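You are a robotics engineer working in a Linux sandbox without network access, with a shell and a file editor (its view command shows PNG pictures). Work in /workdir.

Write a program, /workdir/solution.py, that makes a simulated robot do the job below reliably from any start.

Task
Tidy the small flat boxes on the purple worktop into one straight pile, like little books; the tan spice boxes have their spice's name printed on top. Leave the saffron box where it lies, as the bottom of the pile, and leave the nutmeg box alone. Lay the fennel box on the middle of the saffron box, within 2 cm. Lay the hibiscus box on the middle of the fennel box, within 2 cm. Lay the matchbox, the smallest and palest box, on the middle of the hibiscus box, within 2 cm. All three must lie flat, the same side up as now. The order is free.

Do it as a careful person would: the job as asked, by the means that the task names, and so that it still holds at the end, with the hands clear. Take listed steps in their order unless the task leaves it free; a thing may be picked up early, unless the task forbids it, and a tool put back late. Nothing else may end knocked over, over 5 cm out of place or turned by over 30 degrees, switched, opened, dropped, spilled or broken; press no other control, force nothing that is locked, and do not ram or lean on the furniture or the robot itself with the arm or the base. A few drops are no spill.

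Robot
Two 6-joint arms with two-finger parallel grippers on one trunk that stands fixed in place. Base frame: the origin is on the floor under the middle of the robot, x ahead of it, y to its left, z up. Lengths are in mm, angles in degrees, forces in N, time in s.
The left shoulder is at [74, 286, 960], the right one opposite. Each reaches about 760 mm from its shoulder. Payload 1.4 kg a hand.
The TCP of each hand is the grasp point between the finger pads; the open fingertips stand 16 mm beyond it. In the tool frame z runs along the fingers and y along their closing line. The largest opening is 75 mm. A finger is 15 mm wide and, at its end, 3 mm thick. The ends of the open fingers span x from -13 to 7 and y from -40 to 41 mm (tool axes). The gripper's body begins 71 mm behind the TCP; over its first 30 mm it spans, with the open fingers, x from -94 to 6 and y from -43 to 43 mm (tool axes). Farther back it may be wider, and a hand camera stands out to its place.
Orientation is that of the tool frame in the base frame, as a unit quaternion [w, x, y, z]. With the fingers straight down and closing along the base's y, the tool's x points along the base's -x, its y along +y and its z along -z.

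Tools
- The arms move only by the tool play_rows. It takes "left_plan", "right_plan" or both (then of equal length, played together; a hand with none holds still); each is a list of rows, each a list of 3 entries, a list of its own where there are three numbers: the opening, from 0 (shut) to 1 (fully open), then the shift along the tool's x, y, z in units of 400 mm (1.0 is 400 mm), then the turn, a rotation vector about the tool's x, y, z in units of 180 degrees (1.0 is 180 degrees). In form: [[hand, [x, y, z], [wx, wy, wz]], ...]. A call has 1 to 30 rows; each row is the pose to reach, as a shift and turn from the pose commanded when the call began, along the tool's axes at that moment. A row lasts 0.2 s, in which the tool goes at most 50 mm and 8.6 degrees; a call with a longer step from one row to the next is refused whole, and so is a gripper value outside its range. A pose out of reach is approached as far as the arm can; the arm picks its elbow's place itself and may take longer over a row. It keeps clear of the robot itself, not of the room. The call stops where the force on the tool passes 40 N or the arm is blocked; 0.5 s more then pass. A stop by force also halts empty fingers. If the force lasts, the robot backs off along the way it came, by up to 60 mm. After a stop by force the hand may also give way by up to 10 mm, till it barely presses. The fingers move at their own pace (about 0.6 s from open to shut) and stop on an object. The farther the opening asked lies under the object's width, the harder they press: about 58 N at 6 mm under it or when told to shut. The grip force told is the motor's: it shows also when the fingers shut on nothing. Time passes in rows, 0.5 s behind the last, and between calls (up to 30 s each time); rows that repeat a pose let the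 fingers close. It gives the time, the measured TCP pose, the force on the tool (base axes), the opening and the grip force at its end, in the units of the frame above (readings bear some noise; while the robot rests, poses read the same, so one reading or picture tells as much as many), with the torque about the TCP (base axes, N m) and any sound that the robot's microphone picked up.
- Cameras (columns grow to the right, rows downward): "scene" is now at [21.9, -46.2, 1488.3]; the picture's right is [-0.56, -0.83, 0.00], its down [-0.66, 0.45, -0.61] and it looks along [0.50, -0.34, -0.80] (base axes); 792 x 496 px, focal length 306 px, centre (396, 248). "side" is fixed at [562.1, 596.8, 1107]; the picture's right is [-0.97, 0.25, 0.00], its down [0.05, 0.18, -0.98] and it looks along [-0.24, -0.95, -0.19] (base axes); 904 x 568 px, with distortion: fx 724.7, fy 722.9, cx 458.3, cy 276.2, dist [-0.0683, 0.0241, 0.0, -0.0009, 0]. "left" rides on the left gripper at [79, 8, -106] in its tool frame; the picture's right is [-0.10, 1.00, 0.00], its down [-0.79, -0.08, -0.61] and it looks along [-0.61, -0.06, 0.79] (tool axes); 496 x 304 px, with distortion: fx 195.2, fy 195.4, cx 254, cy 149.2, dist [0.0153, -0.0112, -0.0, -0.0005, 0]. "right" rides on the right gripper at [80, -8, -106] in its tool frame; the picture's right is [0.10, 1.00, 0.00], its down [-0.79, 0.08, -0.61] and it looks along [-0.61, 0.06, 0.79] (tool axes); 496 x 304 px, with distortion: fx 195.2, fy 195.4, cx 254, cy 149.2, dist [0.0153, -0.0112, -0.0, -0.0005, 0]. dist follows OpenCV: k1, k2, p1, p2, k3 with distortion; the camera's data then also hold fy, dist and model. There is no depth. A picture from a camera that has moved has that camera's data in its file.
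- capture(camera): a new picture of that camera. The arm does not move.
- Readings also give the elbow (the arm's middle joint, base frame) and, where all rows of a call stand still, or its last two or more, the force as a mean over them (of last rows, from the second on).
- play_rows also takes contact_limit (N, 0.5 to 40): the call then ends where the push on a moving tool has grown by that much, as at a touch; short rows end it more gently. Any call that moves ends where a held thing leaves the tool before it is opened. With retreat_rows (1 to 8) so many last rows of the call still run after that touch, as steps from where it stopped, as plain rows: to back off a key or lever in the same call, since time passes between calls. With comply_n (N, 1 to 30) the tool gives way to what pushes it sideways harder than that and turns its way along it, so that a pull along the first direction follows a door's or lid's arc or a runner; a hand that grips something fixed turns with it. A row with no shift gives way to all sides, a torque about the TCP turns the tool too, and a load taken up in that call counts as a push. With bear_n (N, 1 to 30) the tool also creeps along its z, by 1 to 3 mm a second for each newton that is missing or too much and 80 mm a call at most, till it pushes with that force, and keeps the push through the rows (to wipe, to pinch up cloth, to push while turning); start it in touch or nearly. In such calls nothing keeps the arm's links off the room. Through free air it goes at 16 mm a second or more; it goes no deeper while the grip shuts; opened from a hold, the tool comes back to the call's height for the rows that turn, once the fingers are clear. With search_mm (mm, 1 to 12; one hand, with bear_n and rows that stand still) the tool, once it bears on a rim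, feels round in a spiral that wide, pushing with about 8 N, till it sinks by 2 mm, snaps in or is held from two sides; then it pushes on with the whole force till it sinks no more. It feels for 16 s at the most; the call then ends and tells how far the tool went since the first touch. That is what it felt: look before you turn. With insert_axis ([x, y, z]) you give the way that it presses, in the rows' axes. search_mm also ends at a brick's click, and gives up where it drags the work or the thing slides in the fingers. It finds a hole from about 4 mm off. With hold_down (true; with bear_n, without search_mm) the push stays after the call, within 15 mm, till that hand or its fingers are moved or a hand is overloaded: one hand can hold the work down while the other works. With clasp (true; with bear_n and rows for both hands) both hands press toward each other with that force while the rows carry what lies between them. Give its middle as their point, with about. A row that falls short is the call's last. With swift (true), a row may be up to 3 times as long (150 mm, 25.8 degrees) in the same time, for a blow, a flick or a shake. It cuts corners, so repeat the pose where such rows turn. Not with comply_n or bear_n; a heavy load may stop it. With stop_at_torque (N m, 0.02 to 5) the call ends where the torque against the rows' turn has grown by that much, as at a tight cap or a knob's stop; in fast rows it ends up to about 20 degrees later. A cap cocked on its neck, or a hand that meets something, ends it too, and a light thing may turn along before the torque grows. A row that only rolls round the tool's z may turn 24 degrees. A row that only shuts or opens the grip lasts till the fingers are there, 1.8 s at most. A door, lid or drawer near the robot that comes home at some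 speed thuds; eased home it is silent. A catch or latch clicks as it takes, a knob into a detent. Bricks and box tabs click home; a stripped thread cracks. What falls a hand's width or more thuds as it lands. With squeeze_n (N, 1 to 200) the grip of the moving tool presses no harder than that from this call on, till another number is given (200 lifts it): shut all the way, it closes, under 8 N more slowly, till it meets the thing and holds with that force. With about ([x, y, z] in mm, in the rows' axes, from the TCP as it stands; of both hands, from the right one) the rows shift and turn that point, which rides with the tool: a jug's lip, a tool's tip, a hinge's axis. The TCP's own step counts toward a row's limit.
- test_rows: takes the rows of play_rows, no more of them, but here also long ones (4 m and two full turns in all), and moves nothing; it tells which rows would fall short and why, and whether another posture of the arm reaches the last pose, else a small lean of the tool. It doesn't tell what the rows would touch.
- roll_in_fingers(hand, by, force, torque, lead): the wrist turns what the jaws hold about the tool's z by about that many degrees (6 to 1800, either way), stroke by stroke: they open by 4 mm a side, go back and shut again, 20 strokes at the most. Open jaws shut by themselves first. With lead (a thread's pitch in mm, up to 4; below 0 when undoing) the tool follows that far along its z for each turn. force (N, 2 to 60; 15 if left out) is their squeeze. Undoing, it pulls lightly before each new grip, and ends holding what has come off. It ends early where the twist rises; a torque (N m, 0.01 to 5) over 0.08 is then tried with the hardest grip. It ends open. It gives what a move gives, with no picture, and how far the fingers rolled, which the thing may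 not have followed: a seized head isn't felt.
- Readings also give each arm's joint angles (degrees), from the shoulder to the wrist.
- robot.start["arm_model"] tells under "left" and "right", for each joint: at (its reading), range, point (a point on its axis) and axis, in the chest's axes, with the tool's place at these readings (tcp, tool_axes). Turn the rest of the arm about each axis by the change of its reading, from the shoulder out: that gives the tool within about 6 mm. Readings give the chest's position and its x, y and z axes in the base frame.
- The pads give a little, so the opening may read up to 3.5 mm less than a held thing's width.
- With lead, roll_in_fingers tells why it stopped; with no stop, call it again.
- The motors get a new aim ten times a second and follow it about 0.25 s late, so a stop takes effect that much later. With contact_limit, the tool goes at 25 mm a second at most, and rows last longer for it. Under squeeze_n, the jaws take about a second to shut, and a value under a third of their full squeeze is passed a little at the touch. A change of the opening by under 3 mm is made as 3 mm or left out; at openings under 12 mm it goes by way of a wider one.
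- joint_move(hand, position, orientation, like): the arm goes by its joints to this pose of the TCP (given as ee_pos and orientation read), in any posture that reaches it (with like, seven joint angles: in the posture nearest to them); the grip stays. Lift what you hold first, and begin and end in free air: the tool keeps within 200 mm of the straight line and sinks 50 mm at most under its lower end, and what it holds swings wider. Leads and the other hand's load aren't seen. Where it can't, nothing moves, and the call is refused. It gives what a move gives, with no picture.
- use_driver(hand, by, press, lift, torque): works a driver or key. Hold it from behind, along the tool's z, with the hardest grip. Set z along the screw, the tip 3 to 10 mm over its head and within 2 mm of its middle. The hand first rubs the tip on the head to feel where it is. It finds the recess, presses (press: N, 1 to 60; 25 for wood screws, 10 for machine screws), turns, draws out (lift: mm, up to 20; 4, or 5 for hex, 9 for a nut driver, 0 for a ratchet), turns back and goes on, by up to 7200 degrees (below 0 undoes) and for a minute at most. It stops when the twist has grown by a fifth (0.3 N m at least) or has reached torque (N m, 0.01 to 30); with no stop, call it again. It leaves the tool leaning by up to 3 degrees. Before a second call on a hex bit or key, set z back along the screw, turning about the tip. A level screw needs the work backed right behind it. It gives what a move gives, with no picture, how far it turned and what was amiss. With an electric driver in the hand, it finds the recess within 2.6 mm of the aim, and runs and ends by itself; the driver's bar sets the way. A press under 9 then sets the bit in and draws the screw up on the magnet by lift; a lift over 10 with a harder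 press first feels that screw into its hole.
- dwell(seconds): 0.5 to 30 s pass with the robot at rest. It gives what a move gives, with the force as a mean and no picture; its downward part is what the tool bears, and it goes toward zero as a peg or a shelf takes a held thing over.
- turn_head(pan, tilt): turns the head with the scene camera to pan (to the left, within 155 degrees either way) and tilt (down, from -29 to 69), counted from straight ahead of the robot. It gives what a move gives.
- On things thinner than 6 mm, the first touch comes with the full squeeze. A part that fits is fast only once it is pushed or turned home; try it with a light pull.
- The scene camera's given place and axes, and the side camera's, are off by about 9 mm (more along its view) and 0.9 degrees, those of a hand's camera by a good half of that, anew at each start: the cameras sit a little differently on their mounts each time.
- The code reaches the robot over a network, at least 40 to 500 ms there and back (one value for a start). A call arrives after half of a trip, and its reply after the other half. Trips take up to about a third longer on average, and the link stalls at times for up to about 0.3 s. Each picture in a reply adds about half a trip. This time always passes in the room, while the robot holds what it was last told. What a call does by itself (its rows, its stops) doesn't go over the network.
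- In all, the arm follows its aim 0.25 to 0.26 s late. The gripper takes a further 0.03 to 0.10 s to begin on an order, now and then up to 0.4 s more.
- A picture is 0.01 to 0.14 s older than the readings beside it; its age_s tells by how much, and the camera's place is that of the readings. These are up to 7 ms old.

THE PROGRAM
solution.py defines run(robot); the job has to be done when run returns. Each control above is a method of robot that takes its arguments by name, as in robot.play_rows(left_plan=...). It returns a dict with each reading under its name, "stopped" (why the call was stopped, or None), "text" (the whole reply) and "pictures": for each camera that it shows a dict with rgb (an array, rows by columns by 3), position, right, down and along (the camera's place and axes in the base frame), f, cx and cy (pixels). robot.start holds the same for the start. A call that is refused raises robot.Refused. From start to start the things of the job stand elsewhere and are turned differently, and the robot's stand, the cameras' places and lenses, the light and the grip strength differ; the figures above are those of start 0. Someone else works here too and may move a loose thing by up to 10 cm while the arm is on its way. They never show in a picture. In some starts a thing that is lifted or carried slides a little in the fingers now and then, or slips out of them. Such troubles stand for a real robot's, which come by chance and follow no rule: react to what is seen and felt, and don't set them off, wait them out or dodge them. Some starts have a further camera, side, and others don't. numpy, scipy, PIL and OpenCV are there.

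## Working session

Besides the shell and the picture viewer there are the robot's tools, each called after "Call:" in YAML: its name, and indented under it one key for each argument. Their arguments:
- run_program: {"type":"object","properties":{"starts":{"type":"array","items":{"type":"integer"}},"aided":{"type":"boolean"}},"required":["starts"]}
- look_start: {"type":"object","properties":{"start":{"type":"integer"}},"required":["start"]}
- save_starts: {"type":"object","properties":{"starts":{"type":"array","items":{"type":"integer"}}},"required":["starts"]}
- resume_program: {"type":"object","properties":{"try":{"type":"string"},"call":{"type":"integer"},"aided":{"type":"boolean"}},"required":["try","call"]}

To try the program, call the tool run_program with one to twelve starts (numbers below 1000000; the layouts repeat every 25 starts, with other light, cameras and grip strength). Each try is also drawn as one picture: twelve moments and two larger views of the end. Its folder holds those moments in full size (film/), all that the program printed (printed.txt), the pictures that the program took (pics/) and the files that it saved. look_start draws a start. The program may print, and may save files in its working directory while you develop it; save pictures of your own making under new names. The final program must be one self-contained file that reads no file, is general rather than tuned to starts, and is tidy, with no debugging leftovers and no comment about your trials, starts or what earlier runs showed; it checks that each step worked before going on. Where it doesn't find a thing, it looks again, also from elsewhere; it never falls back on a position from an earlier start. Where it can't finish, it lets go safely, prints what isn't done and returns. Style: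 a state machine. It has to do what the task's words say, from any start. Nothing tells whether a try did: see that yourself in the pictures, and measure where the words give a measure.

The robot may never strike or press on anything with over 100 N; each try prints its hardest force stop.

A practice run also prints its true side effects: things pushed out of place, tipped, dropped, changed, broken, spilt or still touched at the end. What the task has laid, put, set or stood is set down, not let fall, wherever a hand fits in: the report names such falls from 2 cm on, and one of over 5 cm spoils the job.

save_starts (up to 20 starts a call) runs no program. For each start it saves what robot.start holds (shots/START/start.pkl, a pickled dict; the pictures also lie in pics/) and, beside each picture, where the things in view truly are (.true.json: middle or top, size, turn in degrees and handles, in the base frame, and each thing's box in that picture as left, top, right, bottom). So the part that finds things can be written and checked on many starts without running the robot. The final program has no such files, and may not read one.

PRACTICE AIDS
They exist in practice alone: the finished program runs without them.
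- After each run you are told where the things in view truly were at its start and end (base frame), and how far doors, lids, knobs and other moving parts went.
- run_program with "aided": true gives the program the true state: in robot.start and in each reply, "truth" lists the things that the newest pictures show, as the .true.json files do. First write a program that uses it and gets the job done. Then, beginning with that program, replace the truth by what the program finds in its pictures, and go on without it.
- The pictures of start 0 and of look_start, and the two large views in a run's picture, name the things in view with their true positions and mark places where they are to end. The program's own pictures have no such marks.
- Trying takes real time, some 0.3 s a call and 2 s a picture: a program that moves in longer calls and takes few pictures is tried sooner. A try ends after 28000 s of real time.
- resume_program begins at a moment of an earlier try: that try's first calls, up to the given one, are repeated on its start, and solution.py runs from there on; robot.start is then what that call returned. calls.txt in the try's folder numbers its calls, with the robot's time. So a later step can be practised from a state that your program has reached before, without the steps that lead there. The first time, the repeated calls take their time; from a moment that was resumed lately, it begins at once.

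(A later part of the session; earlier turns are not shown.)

```bash
cd /workdir/dev; cat build.sh; wc -l parts/*; cat parts/a_head.py parts/b_vision.py
```

```text
#!/bin/bash
cd /workdir/dev
python3 - "$@" <<'PY'
import glob,sys
s=''.join(open(f).read() for f in sorted(glob.glob('parts/[a-z]_*.py'))).replace('@LETTERING@',open('parts/lettering.txt').read())
open('sol.py','w').write(s)
if 'dbg' in sys.argv: open('../solution.py','w').write(s+open('dbg_tail.py').read())
if 'final' in sys.argv: open('../solution.py','w').write(s)
PY
  174 parts/a_head.py
  307 parts/b_vision.py
  188 parts/c_arm.py
  130 parts/d_plan.py
  283 parts/e_job.py
   27 parts/lettering.txt
 1109 total
"""Pile the fennel box, the hibiscus box and the matchbox on the saffron box.

The head camera finds the boxes and reads their names. The hand cameras, calibrated on their own
fingers, measure each box relative to the hand before it is gripped, in the grip, and before it is
set down. A box that no single grip can bring to the pile goes by way of a free spot on the worktop.
Lengths are in mm and angles in degrees.
"""
import base64
import itertools
from dataclasses import dataclass, replace
from enum import Enum, auto

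import cv2
import numpy as np
from scipy.spatial.transform import Rotation, Slerp

NAMES = ("saffron box", "fennel box", "hibiscus box", "matchbox", "nutmeg box")
PILE = NAMES[:4]                         # from the bottom up
SPICE_HALF, SPICE_ROUNDING = np.array([40.0, 30.0, 8.0]), 6.4
MATCHBOX_HALF = np.array([26.5, 18.0, 7.0])
LAYER = 2 * SPICE_HALF[2]
WORKTOP_Z = 825.0                        # a first guess: the hand cameras measure before any touch
UP = np.array([0.0, 0.0, 1.0])
CUBE = np.array(list(itertools.product((-1.0, 1.0), repeat=3)))

# The printed words in the order of NAMES, as one PNG: each 76 x 28 mm at 3 px/mm, centred on its box.
LETTERING = """
@LETTERING@
"""
WORD_SCALE = 3
WORDS = dict(zip(NAMES, np.split(cv2.imdecode(
    np.frombuffer(base64.b64decode(LETTERING), np.uint8), cv2.IMREAD_GRAYSCALE) / np.float32(255), 5)))

# The hand in tool axes. For a finger, y counts outward from its pad.
FINGER_OUTLINE = np.array([[6.5, 19.8, -40], [6.5, 7.6, -10.7], [6.5, 2.85, 16],
                           [6.5, 0, 16], [-6, 0, 16], [-32, 0, -20]])
FINGER_ROOT = np.array([[6.5, 32, -68], [-94, 32, -68], [-94, 0, -68], [6.5, 0, -68]])
FINGER_BACK = np.array([[-6, 3, 16], [-19, 5, -2], [6.5, 5, 2], [-32, 10, -20], [-45, 20, -45]])
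HOUSING = np.array([[-94, 45, -71], [-94, 15, -71], [-50, 45, -71], [6.5, 70, -68],
                    [98, 20, -103], [74, 20, -100], [45, 20, -100]])
FINGERTIP = np.array([0.0, 0.0, 16.0])
FINGERS_DOWN = np.diag([-1.0, 1.0, -1.0])
FULL_OPENING = 75.0
SIDES = {"left": 1, "right": -1}


class Setback(Exception):
    """A step did not work out."""


# ---------------------------------------------------------------------------------------- geometry

def turn(axis, degrees):
    """Rotation matrices about the axis "x", "y" or "z", for one angle or an array of them."""
    angle = np.radians(np.asarray(degrees, float))
    k = "xyz".index(axis)
    i, j = (k + 1) % 3, (k + 2) % 3
    matrix = np.zeros(angle.shape + (3, 3))
    matrix[..., k, k] = 1
    matrix[..., i, i] = matrix[..., j, j] = np.cos(angle)
    matrix[..., j, i], matrix[..., i, j] = np.sin(angle), -np.sin(angle)
    return matrix


def rotation(vector):
    return Rotation.from_rotvec(vector, degrees=True).as_matrix()


def rotation_vector(matrix):
    return Rotation.from_matrix(matrix).as_rotvec(degrees=True)


def upright(axes):
    """The true rotation nearest to axes that rounding has bent."""
    return Rotation.from_matrix(axes).as_matrix()


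def angle_between(axes, others):
    return np.degrees(np.arccos(np.clip((np.sum(axes * others, axis=(-1, -2)) - 1) / 2, -1, 1)))


def apply(matrices, vectors):
    return (matrices @ np.asarray(vectors, float)[..., None])[..., 0]


def bearing(vectors):
    return np.degrees(np.arctan2(vectors[..., 1], vectors[..., 0]))


def wrap(angle, period=360.0):
    return (angle + period / 2) % period - period / 2


def mirrored(points):
    """Points on the +y side of the hand, followed by their twins on the other side."""
    return np.vstack([points, points * [1, -1, 1]])


def grid(*values):
    """All combinations of the given values, as one flat array for each."""
    return [a.ravel() for a in np.meshgrid(*[np.asarray(v, float) for v in values], indexing="ij")]


@dataclass(eq=False)
class Pose:
    """A place with three axes, or an array of them; a @ b carries b from a's axes into a's frame."""
    position: np.ndarray
    axes: np.ndarray

    def __getitem__(self, index):
        return replace(self, position=self.position[index], axes=self.axes[index])

    def __matmul__(self, other):
        return replace(other, position=self.position + apply(self.axes, other.position),
                       axes=self.axes @ other.axes)

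    @property
    def inverse(self):
        back = np.swapaxes(self.axes, -1, -2)
        return Pose(-apply(back, self.position), back)

    @property
    def yaw(self):
        return bearing(self.axes[..., 0])

    def shifted(self, shift):
        position = self.position + shift
        return replace(self, position=position, axes=np.broadcast_to(self.axes, position.shape + (3,)))

    def raised(self, height):
        return self.shifted(np.multiply.outer(height, UP))

    def points(self, own):
        return own @ np.swapaxes(self.axes, -1, -2) + self.position[..., None, :]

    def apart(self, other):
        return np.linalg.norm((self.position - other.position)[..., :2], axis=-1)


@dataclass(eq=False)
class Box(Pose):
    """A box's middle and its axes: x along the word, z out of the printed face."""
    name: str
    score: float = 0.0                   # how well the picture showed its word
    rim: float = 0.0                     # and what share of its outline

    @property
    def half(self):
        return MATCHBOX_HALF if self.name == "matchbox" else SPICE_HALF

    @property
    def tilt(self):
        return np.degrees(np.arccos(np.clip(self.axes[2, 2], -1, 1)))

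    @property
    def corners(self):
        return self.points(CUBE * self.half)

    @property
    def top(self):
        return self.corners[:, 2].max()

    def distance(self, points):
        """How far the points lie beside the box."""
        own = np.abs((points - self.position) @ turn("z", self.yaw))[..., :2]
        return np.linalg.norm(np.maximum(own - self.half[:2], 0), axis=-1)


def flat_box(name, place, level, yaw):
    """A box, or an array of them, lying on so many others."""
    box = Box(place * [1, 1, 0], turn("z", yaw), name)
    return box.raised(WORKTOP_Z + level * LAYER + box.half[2])


# ------------------------------------------------------------------------------------------ vision

def camera_pose(picture):
    axes = np.column_stack([picture["right"], picture["down"], picture["along"]])
    return Pose(np.array(picture["position"], float), upright(axes))


def sample(image, pixels):
    pixels = np.asarray(pixels, np.float32)
    values = cv2.remap(image, pixels.reshape(-1, pixels.shape[-2], 2), None, cv2.INTER_LINEAR,
                       borderMode=cv2.BORDER_REPLICATE)
    return values.reshape(pixels.shape[:-1])


def blurred(image, sigma):
    return cv2.GaussianBlur(image, (0, 0), sigma) if sigma else image


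def morphed(image, operation, size):
    return cv2.morphologyEx(image, operation, np.ones((size, size)))


class View:
    """A picture with the pose of its camera, and a mask of what is known to stand in the way."""

    def __init__(self, picture, camera):
        self.camera = camera
        self.focal = np.array([picture["f"], picture.get("fy", picture["f"])])
        self.middle = np.array([picture["cx"], picture["cy"]])
        self.distortion = picture.get("dist", np.zeros(5))
        self.red, self.green, self.blue = cv2.split(picture["rgb"].astype(np.float32))
        self.tan = blurred(self.green - self.blue, 0.6)      # positive on a box, negative on purple
        self.pale = np.minimum(self.green, self.blue)        # highest on the matchbox
        self.clear = np.zeros_like(self.green)
        self.clear[2:-2, 2:-2] = 1

    def project(self, points):
        own = (points - self.camera.position) @ self.camera.axes
        x, y = (own[..., i] / np.maximum(own[..., 2], 1.0) for i in (0, 1))
        k1, k2, p1, p2, k3 = self.distortion
        r2 = np.minimum(x * x + y * y, 3.0)
        radial = 1 + r2 * (k1 + r2 * (k2 + r2 * k3))
        return self.middle + self.focal * np.stack(
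            [x * (radial + 2 * p1 * y) + p2 * (r2 + 2 * x * x),
             y * (radial + 2 * p2 * x) + p1 * (r2 + 2 * y * y)], axis=-1)

    def on_plane(self, pixels, height):
        """The points at that height which the pixels show, for a lens without distortion."""
        rays = np.insert((pixels - self.middle) / self.focal, 2, 1.0, axis=-1) @ self.camera.axes.T
        return self.camera.position + rays * (height - self.camera.position[2]) / rays[..., 2:]

    def silhouette(self, points):
        """A mask of the points' convex hull."""
        mask = np.zeros(self.green.shape, np.uint8)
        pixels = np.clip(self.project(points), -2000, 2000)
        cv2.fillConvexPoly(mask, cv2.convexHull(np.round(pixels * 8).astype(np.int32)), 1, shift=3)
        return mask

    def hide(self, points):
        self.clear[morphed(self.silhouette(points), cv2.MORPH_DILATE, 5) > 0] = 0

    def sees(self, pixels):
        return sample(self.clear, pixels) > 0.99


def find_edges(image, pixels, normals, reach):
    """Along each normal, the place where the image falls most steeply, and by how much."""
    steps = np.arange(-reach - 1, reach + 1.01, 0.5)
    lines = pixels[:, None] + steps[:, None] * normals[:, None]
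    across = normals[:, None, ::-1] * [1, -1]
    profile = sum(sample(image, lines + k * across) for k in (-0.7, 0, 0.7)) / 3
    fall = profile[:, :-4] - profile[:, 4:]
    best = fall[:, 1:-1].argmax(axis=1) + 1
    before, peak, after = (fall[np.arange(len(best)), best + k] for k in (-1, 0, 1))
    finer = np.clip(0.5 * (before - after) / np.minimum(before - 2 * peak + after, -1e-6), -1, 1)
    return pixels + (steps[best + 2] + 0.5 * finer)[:, None] * normals, peak


def pose_slopes(view, points, pivot):
    """How the points' pixels move as they turn about the pivot and shift: (points, 2, 6)."""
    moves = [np.cross(np.radians(e), points - pivot) for e in np.eye(3)] + list(np.eye(3))
    pixels = view.project(points)
    return np.stack([(view.project(points + 0.01 * move) - pixels) / 0.01 for move in moves], axis=-1)


def calibrate_mount(picture, nominal):
    """The hand camera's pose in tool axes, fitted to the outline of the open fingers, or None."""
    counts = (10, 10, 3, 4, 14)
    sides = np.diff(FINGER_OUTLINE, axis=0)
    points = np.vstack([start + np.outer((np.arange(n) + 0.5) / n, side)
                        for start, side, n in zip(FINGER_OUTLINE, sides, counts)])
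    points = mirrored(points + [0, FULL_OPENING / 2, 0])
    tangents = np.repeat(sides / np.linalg.norm(sides, axis=1)[:, None], counts, axis=0)
    tangents = np.vstack([tangents, tangents * [-1, 1, -1]])
    view, prior, error = View(picture, nominal), np.diag([0.4] * 3 + [0.004] * 3), np.zeros(6)
    dark_grey = -blurred(np.minimum(np.abs(view.red - view.green) + np.maximum(view.green - 110, 0), 45), 0.5)
    for reach in (18, 14, 10, 7, 4, 3, 2.5, 2.5):
        pixels = view.project(points)
        normals = (view.project(points + tangents) - pixels)[:, ::-1] * [-1, 1]
        normals /= np.linalg.norm(normals, axis=1)[:, None]
        edges, strength = find_edges(dark_grey, pixels, normals, reach)
        for _ in range(3):
            miss = np.sum((view.project(points) - edges) * normals, axis=1)
            slopes = -np.einsum("nk,nkj->nj", normals, pose_slopes(view, points, view.camera.position))
            weights = (strength > 8) / (1 + (miss / (reach / 4)) ** 2)
            error -= np.linalg.solve(slopes.T * weights @ slopes + prior,
                                     slopes.T @ (weights * miss) + prior @ error)
            view.camera = Pose(nominal.position + error[3:], rotation(error[:3]) @ nominal.axes)
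    return view.camera if np.mean((np.abs(miss) < 1) & (strength > 8)) > 0.6 else None


def rim_points(view, box, count=80):
    """Points round a spice box's silhouette or round the matchbox's top, in the box's own axes."""
    eye = box.inverse @ view.camera
    if box.name == "matchbox":
        points = CUBE[1::2] * box.half
    else:
        balls = CUBE * (box.half - SPICE_ROUNDING)
        first = np.cross(balls - eye.position, [0.3, 0.9, 0.1])
        second = np.cross(balls - eye.position, first)
        first, second = (v / np.linalg.norm(v, axis=1)[:, None] for v in (first, second))
        points = np.vstack([balls + SPICE_ROUNDING * (np.cos(a) * first + np.sin(a) * second)
                            for a in np.radians(np.arange(0, 360, 15))])
    own = eye.inverse.points(points)
    flat = own[:, :2] / np.maximum(own[:, 2:], 1.0)
    hull = cv2.convexHull((flat * 200).astype(np.float32), returnPoints=False).ravel()
    hull = np.append(hull, hull[0])
    way = np.append(0, np.cumsum(np.linalg.norm(np.diff(flat[hull], axis=0), axis=1)))
    stops = np.linspace(0, way[-1], count, endpoint=False)
    return np.column_stack([np.interp(stops, way, points[hull, k]) for k in range(3)])


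def word_ink(name, x, y, blur):
    """The ink of a box's word at places on its top, blurred by (along, across) mm."""
    word = cv2.GaussianBlur(np.pad(WORDS[name], 40), (0, 0), sigmaX=blur[0] * WORD_SCALE,
                            sigmaY=blur[1] * WORD_SCALE)
    middle = (np.array(word.shape[::-1]) - 1) / 2
    return sample(word, middle + WORD_SCALE * np.stack([x, -y], axis=-1))


def label_points(box, pitch):
    """A grid over the word and the blank margin round it, in the box's own axes."""
    length, width = (23.5, 10) if box.name == "matchbox" else (33, 17)
    x, y = grid(np.linspace(-length, length, int(2 * length / pitch)),
                np.linspace(-width, width, int(2 * width / pitch)))
    return np.column_stack([x, y, np.full_like(x, box.half[2])])


def fit_box(view, box, tilt_doubt, height_doubt, blurs=(2.0, 1.2, 0.6, 0.0)):
    """Refine a box's pose on its word and its rim; the doubts say how far it may tip and rise."""
    normal, anchor = box.axes[:, 2], box.position
    prior = np.zeros((6, 6))
    prior[:3, :3] = (np.eye(3) - np.outer(normal, normal)) / tilt_doubt ** 2
    prior[3:, 3:] = np.outer(normal, normal) / height_doubt ** 2
    for blur in blurs:
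        ends = view.project(box.points(np.eye(3) * [1, 1, 0] + UP * box.half[2]))
        scale = np.linalg.norm(ends[:2] - ends[2], axis=1) + 1e-3          # px per mm, along and across
        label = label_points(box, np.clip(0.8 / scale.max(), 1.0, 2.0))
        ink = word_ink(box.name, label[:, 0], label[:, 1], np.clip(np.hypot(0.7, blur) / scale, 0.2, 8))
        u, v = (label[:, :2] / 30).T
        shading = np.column_stack([ink, ink * u, ink * v, u ** 0, u, v, u * u, u * v, u ** 3])
        image = blurred(view.green, blur)
        gradients = [cv2.Sobel(image, -1, *order, ksize=3) / 8 for order in ((1, 0), (0, 1))]

        rim = rim_points(view, box)
        pixels = view.project(box.points(rim))
        normals = (np.roll(pixels, -1, axis=0) - np.roll(pixels, 1, axis=0))[:, ::-1] * [1, -1]
        normals /= np.linalg.norm(normals, axis=1)[:, None] + 1e-9
        normals *= np.sign(np.sum(normals * (pixels - pixels.mean(axis=0))))
        edges, strength = find_edges(view.pale if box.name == "matchbox" else view.tan,
                                     pixels, normals, 1.5 + 1.5 * blur)
        in_sight = view.sees(edges) & view.sees(edges + 2 * normals)
        found = in_sight & (strength > 12)

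        trust = np.ones(len(label))
        for _ in range(3):
            points = box.points(label)
            pixels = view.project(points)
            seen = view.sees(pixels)
            if seen.mean() < 0.3:
                return replace(box, score=0.0, rim=0.0)
            light = sample(image, pixels)
            weights = trust * seen
            solver = np.linalg.pinv(shading.T * weights @ shading) @ (shading.T * weights)
            levels = solver @ light
            contrast = max(-levels[0], 30.0)
            miss = (light - shading @ levels) / contrast
            trust = 1 / (1 + (miss / 0.25) ** 2)
            slopes = np.einsum("kn,nkj->nj", [sample(g, pixels) for g in gradients],
                               pose_slopes(view, points, box.position)) / contrast
            slopes -= shading @ (solver @ slopes)
            weights = trust * seen * 3000 * min(scale.prod(), 1.0) / len(label)
            hessian, pull = slopes.T * weights @ slopes, slopes.T @ (weights * miss)

            points = box.points(rim)
            miss = np.sum((view.project(points) - edges) * normals, axis=1)
            slopes = np.einsum("nk,nkj->nj", normals, pose_slopes(view, points, box.position))
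            weights = found / (1 + (miss / (0.4 + 0.5 * blur)) ** 2)
            hessian, pull = hessian + slopes.T * weights @ slopes, pull + slopes.T @ (weights * miss)

            strayed = np.append(np.degrees(np.cross(normal, box.axes[:, 2])), box.position - anchor)
            step = -np.linalg.solve(hessian + prior + 0.01 * np.eye(6), pull + prior @ strayed)
            step /= max(1.0, np.abs(step).max() / 5)
            box = replace(box, position=box.position + step[3:], axes=rotation(step[:3]) @ box.axes)
    plain = shading[seen, 3:]
    light, ink = (v[seen] - plain @ np.linalg.lstsq(plain, v[seen], rcond=None)[0] for v in (light, ink))
    return replace(box, score=-light @ ink / (np.linalg.norm(light) * np.linalg.norm(ink) + 1e-9),
                   rim=np.sum(found & (np.abs(miss) < 1)) / max(in_sight.sum(), len(rim) / 2))


def search_boxes(view, names, near, radius, turns=range(0, 180, 5)):
    """Rough poses for the named boxes in the plane of near's top: the best for either way round."""
    pitch = 2.0

    def window(length, width):
        return np.meshgrid(*(np.arange(-(v // pitch), v // pitch + 1) * pitch for v in (length, width)))

    def match(image, pattern):
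        scores = cv2.matchTemplate(image.astype(np.float32), pattern.astype(np.float32), cv2.TM_CCOEFF_NORMED)
        return np.pad(scores, [(n // 2, n // 2) for n in pattern.shape], constant_values=-1)

    x, y = window(radius + 62, radius + 62)
    pixels = view.project(near.points(np.dstack([x, y, np.full_like(x, near.half[2])])))
    seen, light = view.sees(pixels), sample(view.green, pixels)
    speckle = np.random.default_rng(0).normal(0, 0.02, x.shape)       # keeps blank areas from matching
    tan = np.clip(sample(view.tan, pixels) / 20, 0, 1)
    pale = morphed(sample(view.pale, pixels), cv2.MORPH_CLOSE, 3) / 255
    ink = (1 - light / (morphed(light, cv2.MORPH_CLOSE, 5) + 1)) * morphed(tan, cv2.MORPH_CLOSE, 5)
    ink = blurred(ink * seen, 0.5) + speckle
    faces = {False: np.where(seen, tan, 0.5) + speckle, True: np.where(seen, pale, 0.4) + speckle}

    shapes, words = {}, {}
    for name in names:
        small, half = name == "matchbox", replace(near, name=name).half
        u, v = window(half[0] + 8, half[1] + 8)
        shapes[small] = blurred(((np.abs(u) < half[0]) & (np.abs(v) < half[1])) * 1.0, 1.0)
        words[name] = word_ink(name, *window(half[0] - 5, 14 if small else 18), (1.5, 1.5))
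    best, outside = {}, np.hypot(x, y) > radius
    for spin in turn("z", turns):
        source = (np.dstack([x, y]) @ spin[:2, :2].T - x[0, 0]) / pitch
        shape_scores = {small: match(sample(faces[small], source), shapes[small]) for small in shapes}
        turned_ink = sample(ink, source)
        for name, flip in itertools.product(names, (1, -1)):
            scores = shape_scores[name == "matchbox"] + match(turned_ink, words[name][::flip, ::flip])
            k = np.unravel_index(np.where(outside, -9, scores).argmax(), scores.shape)
            if (name, flip) not in best or scores[k] > best[name, flip].score:
                box = Box(spin @ [x[k], y[k], near.half[2]], spin * [flip, flip, 1], name, float(scores[k]))
                best[name, flip] = near @ box.raised(-box.half[2])
    return sorted(best.values(), key=lambda box: -box.score)


def find_box(view, near, radius, turns=range(-20, 21, 5)):
    """The box as a hand camera shows it within radius of where it is expected, or None."""
    fits = [fit_box(view, rough, tilt_doubt=6, height_doubt=15)
            for rough in search_boxes(view, [near.name], near, radius, turns)]
    box = max(fits, key=lambda box: box.score + box.rim)
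    return box if box.score > 0.85 or box.rim > 0.8 or box.score + box.rim > 1.25 else None


class Overview(View):
    """The head camera's picture: the worktop's outline and the boxes whose words can be read."""

    def __init__(self, picture):
        super().__init__(picture, camera_pose(picture))
        purple = (self.red - self.green > 14) & (self.tan < -10) & (self.red > self.blue - 10)
        count, labels, stats, _ = cv2.connectedComponentsWithStats(
            morphed(purple.astype(np.uint8), cv2.MORPH_OPEN, 3))
        if count < 2:
            raise Setback("the worktop is not in view")
        pixels = np.argwhere(labels == 1 + stats[1:, cv2.CC_STAT_AREA].argmax())[:, ::-1]
        hull = cv2.convexHull(pixels.astype(np.int32))[:, 0]
        self.worktop = self.on_plane(hull, WORKTOP_Z)
        patches = self.silhouette(self.worktop) * (self.tan > 8) * (self.green > 50)
        self.patches = morphed(morphed(patches, cv2.MORPH_CLOSE, 3), cv2.MORPH_OPEN, 3)
        self.boxes = {}
        for box in sorted(self.candidates(), key=lambda box: -box.score):
            if box.score > 0.68 and all(box.name != other.name and box.apart(other) > 25
                                        for other in self.boxes.values()):
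                self.boxes[box.name] = box

    def candidates(self):
        count, labels, stats, _ = cv2.connectedComponentsWithStats(self.patches)
        for label in range(1, count):
            if 80 < stats[label, cv2.CC_STAT_AREA] < 8000:
                points = self.on_plane(np.argwhere(labels == label)[:, ::-1], WORKTOP_Z + LAYER)
                near = flat_box(PILE[0], points.mean(axis=0), 0, 0)
                radius = np.linalg.norm(points - near.position, axis=1).max() - 25
                for rough in search_boxes(self, NAMES, near, np.clip(radius, 12, 120)):
                    yield fit_box(self, rough, 0.05, 0.05, blurs=(0.8, 0.4, 0.0))

    def box_at_level(self, name, level):
        """Where the box that was seen lies, if so many others are under it."""
        box = self.boxes[name]
        pixel = self.project(box.position + UP * box.half[2])
        return flat_box(name, self.on_plane(pixel, WORKTOP_Z + level * LAYER + 2 * box.half[2]), level, box.yaw)

    def overhang(self, pile, others):
        """How far the patch that the pile makes in the picture strays from the pile's silhouette."""
        model = np.max([self.silhouette(box.points(rim_points(self, box))) for box in pile], axis=0)
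        known = np.max([model] + [self.silhouette(box.corners) for box in others], axis=0)
        labels = cv2.connectedComponents(self.patches | model)[1]
        patch = self.patches * (labels == labels[model > 0].max())
        strays = [(cv2.distanceTransform(1 - mask, cv2.DIST_L2, 5) * within).max()
                  for mask, within in ((known, patch), (patch, model))]
        return max(strays) * (pile[0].position - self.camera.position) @ self.camera.axes[:, 2] / self.focal[0]
```

```bash
cd /workdir/dev; cat parts/c_arm.py parts/d_plan.py
```

```text
# ---------------------------------------------------------------------------------------- the arms

ARM_BASE = np.array([60.0, 300.0, 960.0])            # the left arm's first axis, at shoulder height
SHOULDER, UPPER_ARM, FOREARM, FOREARM_BEND, WRIST_LINK = 20.0, 264.0, 252.2, 13.8, 74.0
WRIST = np.array([-44.0, 0.0, -166.3])               # in tool axes
LEAST_MARGIN = 4.0
FAST, STEADY, SLOW = 40.0, 25.0, 8.0                 # mm per row


def hand_points(opening):
    """The points of the hand that could touch something, in tool axes."""
    finger = np.vstack([FINGER_OUTLINE[:3], FINGER_BACK]) + [0, opening / 2, 0]
    return mirrored(np.vstack([finger, HOUSING]))


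class Arm:
    """One arm with its camera.

    aim is the pose commanded, reading the pose that the motors tell, and hand the true pose among
    the boxes: the reading with the correction that the hand camera last measured.
    """

    def __init__(self, robot, side):
        self.robot, self.side = robot, side
        self.base = ARM_BASE * [1, SIDES[side], 1]
        self.rest = Pose(np.array([250.0, 440.0 * SIDES[side], 1000.0]),
                         turn("z", 30 * SIDES[side]) @ FINGERS_DOWN)
        self.read(robot.start)
        self.aim, self.opening = self.reading, self.width
        self.correction = Pose(np.zeros(3), np.eye(3))
        self.nominal_mount = self.mount = self.reading.inverse @ camera_pose(self.capture())
        self.held = None                 # the box between the fingers, in tool axes

    def read(self, reply):
        w, x, y, z = reply[self.side + "_orientation"]
        self.reading = Pose(np.array(reply[self.side + "_ee_pos"], float),
                            Rotation.from_quat([x, y, z, w]).as_matrix())
        self.width = reply[self.side + "_grip_width"]

    @property
    def hand(self):
        return Pose(self.reading.position + self.correction.position, self.correction.axes @ self.reading.axes)

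    def correct(self, hand):
        self.correction = Pose(hand.position - self.reading.position, upright(hand.axes @ self.reading.axes.T))

    def capture(self):
        return self.robot.capture(camera=self.side)["pictures"][self.side]

    def look(self, calibrate=False):
        """A new view in tool axes, with the hand itself masked."""
        picture = self.capture()
        self.reading = camera_pose(picture) @ self.nominal_mount.inverse
        if calibrate:
            self.mount = calibrate_mount(picture, self.nominal_mount) or self.mount
        view, spread = View(picture, self.mount), [0, self.width / 2, 0]
        for finger in np.split(mirrored(np.vstack([FINGER_OUTLINE, FINGER_ROOT]) + spread), 2):
            view.hide(finger)
        view.hide(mirrored(FINGER_ROOT + spread))
        return view

    # Reach.

    def command_for(self, poses):
        """What to command for these true poses, if the arm trails its aim as it does now."""
        return Pose(poses.position + self.aim.position - self.hand.position,
                    self.aim.axes @ self.hand.axes.T @ poses.axes)

    def margins(self, commands):
        """How far inside the arm's reach and the wrist's roll the commands lie; a degree counts 2 mm."""
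        wrist = commands.position + commands.axes @ WRIST - self.base
        axes = turn("z", -bearing(wrist)) @ commands.axes
        pitch = np.arctan2(axes[..., 0, 2], -axes[..., 2, 2])
        out = np.hypot(wrist[..., 0], wrist[..., 1]) - SHOULDER - WRIST_LINK * np.sin(pitch)
        up = wrist[..., 2] + WRIST_LINK * np.cos(pitch)
        span = np.hypot(out, up)
        forearm = np.arctan2(up, out) - np.arccos(
            np.clip((FOREARM ** 2 + span ** 2 - UPPER_ARM ** 2) / (2 * FOREARM * span), -1, 1))
        bend = 90 - FOREARM_BEND + np.degrees(forearm - pitch)
        roll = np.arccos(np.clip(-axes[..., 0, 0] * np.cos(pitch) - axes[..., 2, 0] * np.sin(pitch), -1, 1))
        return np.minimum(UPPER_ARM + FOREARM - span, 2 * (89 - np.abs(bend))), 2 * (118 - np.degrees(roll))

    def eased(self, commands):
        """An array of commands, each drawn in and tipped outward as far as the arm's reach needs."""
        ease = np.arange(0, 30, 0.25)[:, None]
        outward = turn("z", bearing(commands.position + commands.axes @ WRIST - self.base))
        options = Pose(commands.position - 3 * ease[..., None] * outward[..., 0],
                       outward @ turn("y", -ease) @ np.swapaxes(outward, -1, -2) @ commands.axes)
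        reach = np.minimum(self.margins(options)[0], LEAST_MARGIN)
        return options[reach.argmax(axis=0), np.arange(reach.shape[1])]

    # Moves.

    def play(self, poses, **options):
        steps = self.aim.inverse @ poses
        rows = [[float(self.opening / FULL_OPENING), (shift / 400).tolist(), (spin / 180).tolist()]
                for shift, spin in zip(steps.position, rotation_vector(steps.axes))]
        reply = self.robot.play_rows(**{self.side + "_plan": rows}, **options)
        self.read(reply)
        self.aim = self.reading if reply["stopped"] else poses[-1]
        if reply["stopped"]:
            raise Setback(f"the {self.side} arm was stopped: {reply['stopped']}")

    def set_opening(self, opening, **options):
        self.opening = min(opening, FULL_OPENING)
        self.play(self.aim[None], **options)

    def follow(self, commands, pace):
        """Go through an array of commands, starting and stopping gently."""
        positions = np.vstack([self.aim.position, commands.position])
        axes = np.concatenate([self.aim.axes[None], commands.axes])
        way = np.append(0, np.cumsum(1e-3 + np.maximum(np.linalg.norm(np.diff(positions, axis=0), axis=1) / pace,
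                                                       angle_between(axes[1:], axes[:-1]) / 8)))
        turns, calls = Slerp(way, Rotation.from_matrix(axes)), int(np.ceil(way[-1] / 19))
        count = int(np.ceil(np.pi / 2 * way[-1] / calls))
        for call in range(calls):
            stops = (call + (1 - np.cos(np.pi * np.arange(1, count + 1) / count)) / 2) / calls * way[-1]
            self.play(Pose(np.column_stack([np.interp(stops, way, p) for p in positions.T]),
                           turns(np.minimum(stops, way[-1])).as_matrix()))

    def move_to(self, pose, pace=SLOW):
        self.follow(self.eased(self.command_for(pose)[None]), pace)

    def rise(self, height):
        """Go straight up; a second move makes up for what the joints' friction has swallowed."""
        goal = self.hand.raised(height)
        self.follow(self.eased(self.command_for(self.hand.raised(np.linspace(0, height, 8)))), 2 * SLOW)
        if self.hand.position[2] < goal.position[2] - 5:
            self.move_to(goal)

    def touch(self, height, doubt):
        """Sink in short steps till the hand stalls, then stop pressing; tells if that was near height.

        The joints' friction alone can hold the hand about a centimetre over its aim.
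        """
        while self.hand.position[2] > height - doubt:
            before, gap = self.reading.position[2], self.hand.position[2] - height
            self.follow(self.eased(self.aim.raised(-np.clip([gap], 4, 10))), SLOW)
            lag = self.reading.position[2] - self.aim.position[2]
            arrived = self.hand.position[2] < height + doubt * 0.6
            if self.reading.position[2] > before - 1.5 and lag > (11 if arrived else 22):
                self.follow(self.aim.raised([lag - 3]), SLOW)
                return arrived
        return False

    def lower_load(self):
        """Let the load down right where it is, onto whatever is there."""
        if self.held and self.width > 10:
            self.touch(self.hand.position[2] + WORKTOP_Z - (self.hand @ self.held).corners[:, 2].min(), 15)

    def withdraw(self):
        """Let go and lift the hand clear; fingers that are shut on nothing open only up there."""
        self.held = None
        if self.width > 10 and self.opening == 0:
            self.set_opening(self.width + 12)
        self.rise(np.clip(WORKTOP_Z + 110 - self.hand.position[2], 5, 80))
        self.set_opening(FULL_OPENING)

    def polar(self, pose):
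        offset = pose.position - self.base
        heading, roll, pitch = Rotation.from_matrix(pose.axes @ FINGERS_DOWN).as_euler("ZXY", degrees=True)
        return np.array([np.hypot(*offset[:2]), bearing(offset), offset[2],
                         wrap(heading - bearing(offset)), roll, pitch])

    def travel(self, goal, boxes):
        """Swing to the goal round the arm's base and over the boxes; a load is kept low."""
        radius, azimuth, height, heading, roll, pitch = np.linspace(self.polar(self.hand), self.polar(goal), 41).T
        path = Pose(self.base + turn("z", azimuth)[..., 0] * radius[:, None],
                    turn("z", azimuth + heading) @ turn("x", roll) @ turn("y", pitch) @ FINGERS_DOWN)
        commands = self.command_for(path.raised(height))
        end, own = self.eased(commands[-1:]), hand_points(self.width)
        if self.held:
            own = np.vstack([own, self.held.corners])
        for _ in range(2):
            points = self.eased(commands).points(own) + self.hand.position - self.aim.position
            floor = WORKTOP_Z + (LAYER + 20 if self.held else 4 * LAYER + 20)
            for box in boxes:
                floor = np.maximum(floor, box.top + 22 - 0.25 * np.maximum(box.distance(points) - 60, 0))
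            commands = commands.raised(np.maximum(floor - points[..., 2], 0).max(axis=1))
        commands = self.eased(commands)
        self.follow(Pose(np.vstack([commands.position, end.position]), np.concatenate([commands.axes, end.axes])),
                    STEADY if self.held else FAST)

    def park(self):
        if np.linalg.norm(self.reading.position - self.rest.position) > 60:
            self.travel(self.rest, [])


# ---------------------------------------------------------------------------------------- planning

BEYOND = 100.0                           # the cost of a pose that the arm cannot take
PLAY = 15.0                              # how much wider than a box the fingers open


@dataclass(eq=False)
class Plan:
    """One box's move with one grip: onto the support, or without one onto a free spot."""
    arm: Arm
    box: Box
    width: float
    pick: Pose
    goal: Box
    support: Box
    cost: float


def possible_grips(box, quarter):
    """Hand poses in the box's axes that pinch its long sides or, turned by a quarter, its ends."""
    lean, offset = grid(range(-30, 41, 5), np.linspace(-0.6, 0.6, 9))
    length, width = 2 * (box.half[1::-1] if quarter else box.half[:2])
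    over_ground = (3.5 if box.name == "matchbox" else 2.0) + 6.3 * np.abs(np.sin(np.radians(lean)))
    tips = np.column_stack([offset * length / 2, np.zeros_like(lean), over_ground - box.half[2]])
    axes = turn("y", -lean) @ FINGERS_DOWN
    grips = Pose(np.zeros(3), turn("z", 90 * quarter)) @ Pose(tips - axes @ FINGERTIP, axes)
    return grips, width, (lean / 22) ** 2 + (lean > 35) + (offset / 0.4) ** 2 + 0.5 * quarter


def pose_costs(arm, poses, width, obstacles):
    """What speaks against hand poses: little reach to spare, little room beside other boxes."""
    commands = arm.command_for(poses)
    margin = np.min([*arm.margins(commands), *arm.margins(commands.raised(18.0))], axis=0)
    costs = (np.clip(30 - margin, 0, 30) / 10) ** 2
    costs += (margin < LEAST_MARGIN) * (BEYOND + 5 * (LEAST_MARGIN - margin))
    near = margin > -20
    points = poses[near].points(hand_points(width + PLAY))
    room = np.full(len(points), 16.0)
    for box in obstacles:
        over = np.maximum(points[..., 2] - box.top, 0)
        room = np.minimum(room, np.hypot(box.distance(points), over).min(axis=-1))
    costs[near] += ((16 - room) / 4) ** 2 + BEYOND * (room < 1)
    return costs


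def cheapest(poses, costs):
    """For each grip, the cheapest of its variants."""
    index = costs.argmin(axis=0), np.arange(costs.shape[1])
    return poses[index], costs[index]


def pick_poses(arm, box, grips, width, obstacles):
    """The hand may come a little askew: the closing fingers set the box straight."""
    flip, twist, roll = (v[:, None] for v in grid((0, 180), range(-15, 16, 3), range(-4, 5, 2)))
    axes = turn("z", twist) @ turn("x", roll) @ grips.axes
    askew = Pose(grips.position + (grips.axes - axes) @ FINGERTIP, axes)
    poses = box @ Pose(np.zeros(3), turn("z", flip)) @ askew.raised(0.6 * np.abs(roll))
    effort = angle_between(poses.axes, arm.hand.axes) / 90 + poses.apart(arm.hand) / 300
    return cheapest(poses, pose_costs(arm, poses, width, obstacles) + (twist / 6) ** 2 + (roll / 1.5) ** 2 + effort)


def place_poses(arm, goal, grips, width, obstacles):
    """A box is laid in line with its goal, or as nearly so as the arm's reach allows."""
    skews = [0, 90] + [sign * angle for angle in (2, 4, 6, 9, 12, 16, 24, 40, 60) for sign in (1, -1)]
    flip, skew, roll = (v[:, None] for v in grid((0, 180), skews, range(-6, 7, 2)))
    askew = Pose(np.zeros(3), turn("z", flip + skew) @ turn("x", roll)).raised(0.45 * np.abs(roll))
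    poses = goal @ askew @ grips
    untidy = np.minimum((skew / 2.5) ** 2, 25 + np.abs(skew) / 3) + (roll / 2.5) ** 2
    effort = angle_between(poses.axes, arm.hand.axes) / 180
    return cheapest(poses, pose_costs(arm, poses, width, obstacles) + untidy + effort)


def free_spots(name, worktop, obstacles):
    """Places for the box, in several turns, well inside the worktop and away from other boxes."""
    x, y, yaw = grid(range(310, 600, 30), range(-420, 421, 60), range(0, 180, 30))
    places = np.column_stack([x, y, np.zeros_like(x)])
    outline = worktop[:, :2].astype(np.float32)
    free = np.array([cv2.pointPolygonTest(outline, place, True) > 70 for place in zip(x, y)])
    for box in obstacles:
        free &= box.distance(places) > 85
    return flat_box(name, places[free], 0, yaw[free])


def box_on(name, support):
    box = replace(support, name=name)
    return box.shifted(support.axes[:, 2] * (support.half[2] + box.half[2]))


def plan_move(arms, box, support, boxes, worktop, detour_cost):
    """The best way to bring the box onto the support; without a support, just out of the way."""
    obstacles = [other for other in boxes if other is not box]
    spots = free_spots(box.name, worktop, obstacles)
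    either_way = spots[:, None] @ Pose(np.zeros((2, 3)), turn("z", (0, 180)))
    direct, detours, onward = [], [], np.full(len(spots.position), np.inf if support else 0.0)
    for arm, quarter in itertools.product(arms, (0, 1) if box.name == "matchbox" else (0,)):
        grips, width, grip_costs = possible_grips(box, quarter)
        picks, pick_costs = pick_poses(arm, box, grips, width, obstacles)
        spot_costs = grip_costs + pose_costs(arm, either_way[:, :, None] @ grips, width, obstacles).min(axis=1)
        detours.append((arm, width, picks, pick_costs + spot_costs))
        if support:
            goal = box_on(box.name, support)
            place_costs = place_poses(arm, goal, grips, width, [o for o in obstacles if o is not support])[1]
            onward = np.minimum(onward, (spot_costs + place_costs).min(axis=1))
            costs = pick_costs + grip_costs + place_costs
            direct.append(Plan(arm, box, width, picks[costs.argmin()], goal, support, costs.min()))
    plans = direct
    for arm, width, picks, costs in detours:
        costs = costs + (onward + detour_cost + spots.apart(box) / 200)[:, None]
        if costs.size:
            spot, grip = np.unravel_index(costs.argmin(), costs.shape)
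            plans.append(Plan(arm, box, width, picks[grip], spots[spot], None, costs.min()))
    if not plans:
        raise Setback("the worktop has no free spot")
    return min(plans, key=lambda plan: plan.cost)


def lookout(arm, view, place, support, boxes):
    """A pose near the place, over bare worktop, from which the hand camera sees the support past the load."""
    direction, distance, height = grid(range(0, 360, 20), range(0, 141, 20), (22, 40))
    poses = place.shifted(turn("z", direction)[..., 0] * distance[:, None]).raised(height)
    face = np.column_stack(grid(np.linspace(-50, 50, 11), np.linspace(-40, 40, 9), [support.half[2]]))
    pixels = view.project(poses.inverse.points(support.points(face)))
    size = np.log([cv2.contourArea(cv2.convexHull(p.astype(np.float32))) + 1 for p in pixels])
    room = np.min([box.distance((poses @ arm.held).position) for box in boxes], axis=0)
    margin = np.min(arm.margins(arm.command_for(poses)), axis=0)
    merit = (5 * view.sees(pixels).mean(axis=1) + 0.7 * size - distance / 150 - height / 60
             + np.minimum(room, 45) / 60 + np.minimum(margin - LEAST_MARGIN, 0) / 8)
    return poses[merit.argmax()]
```

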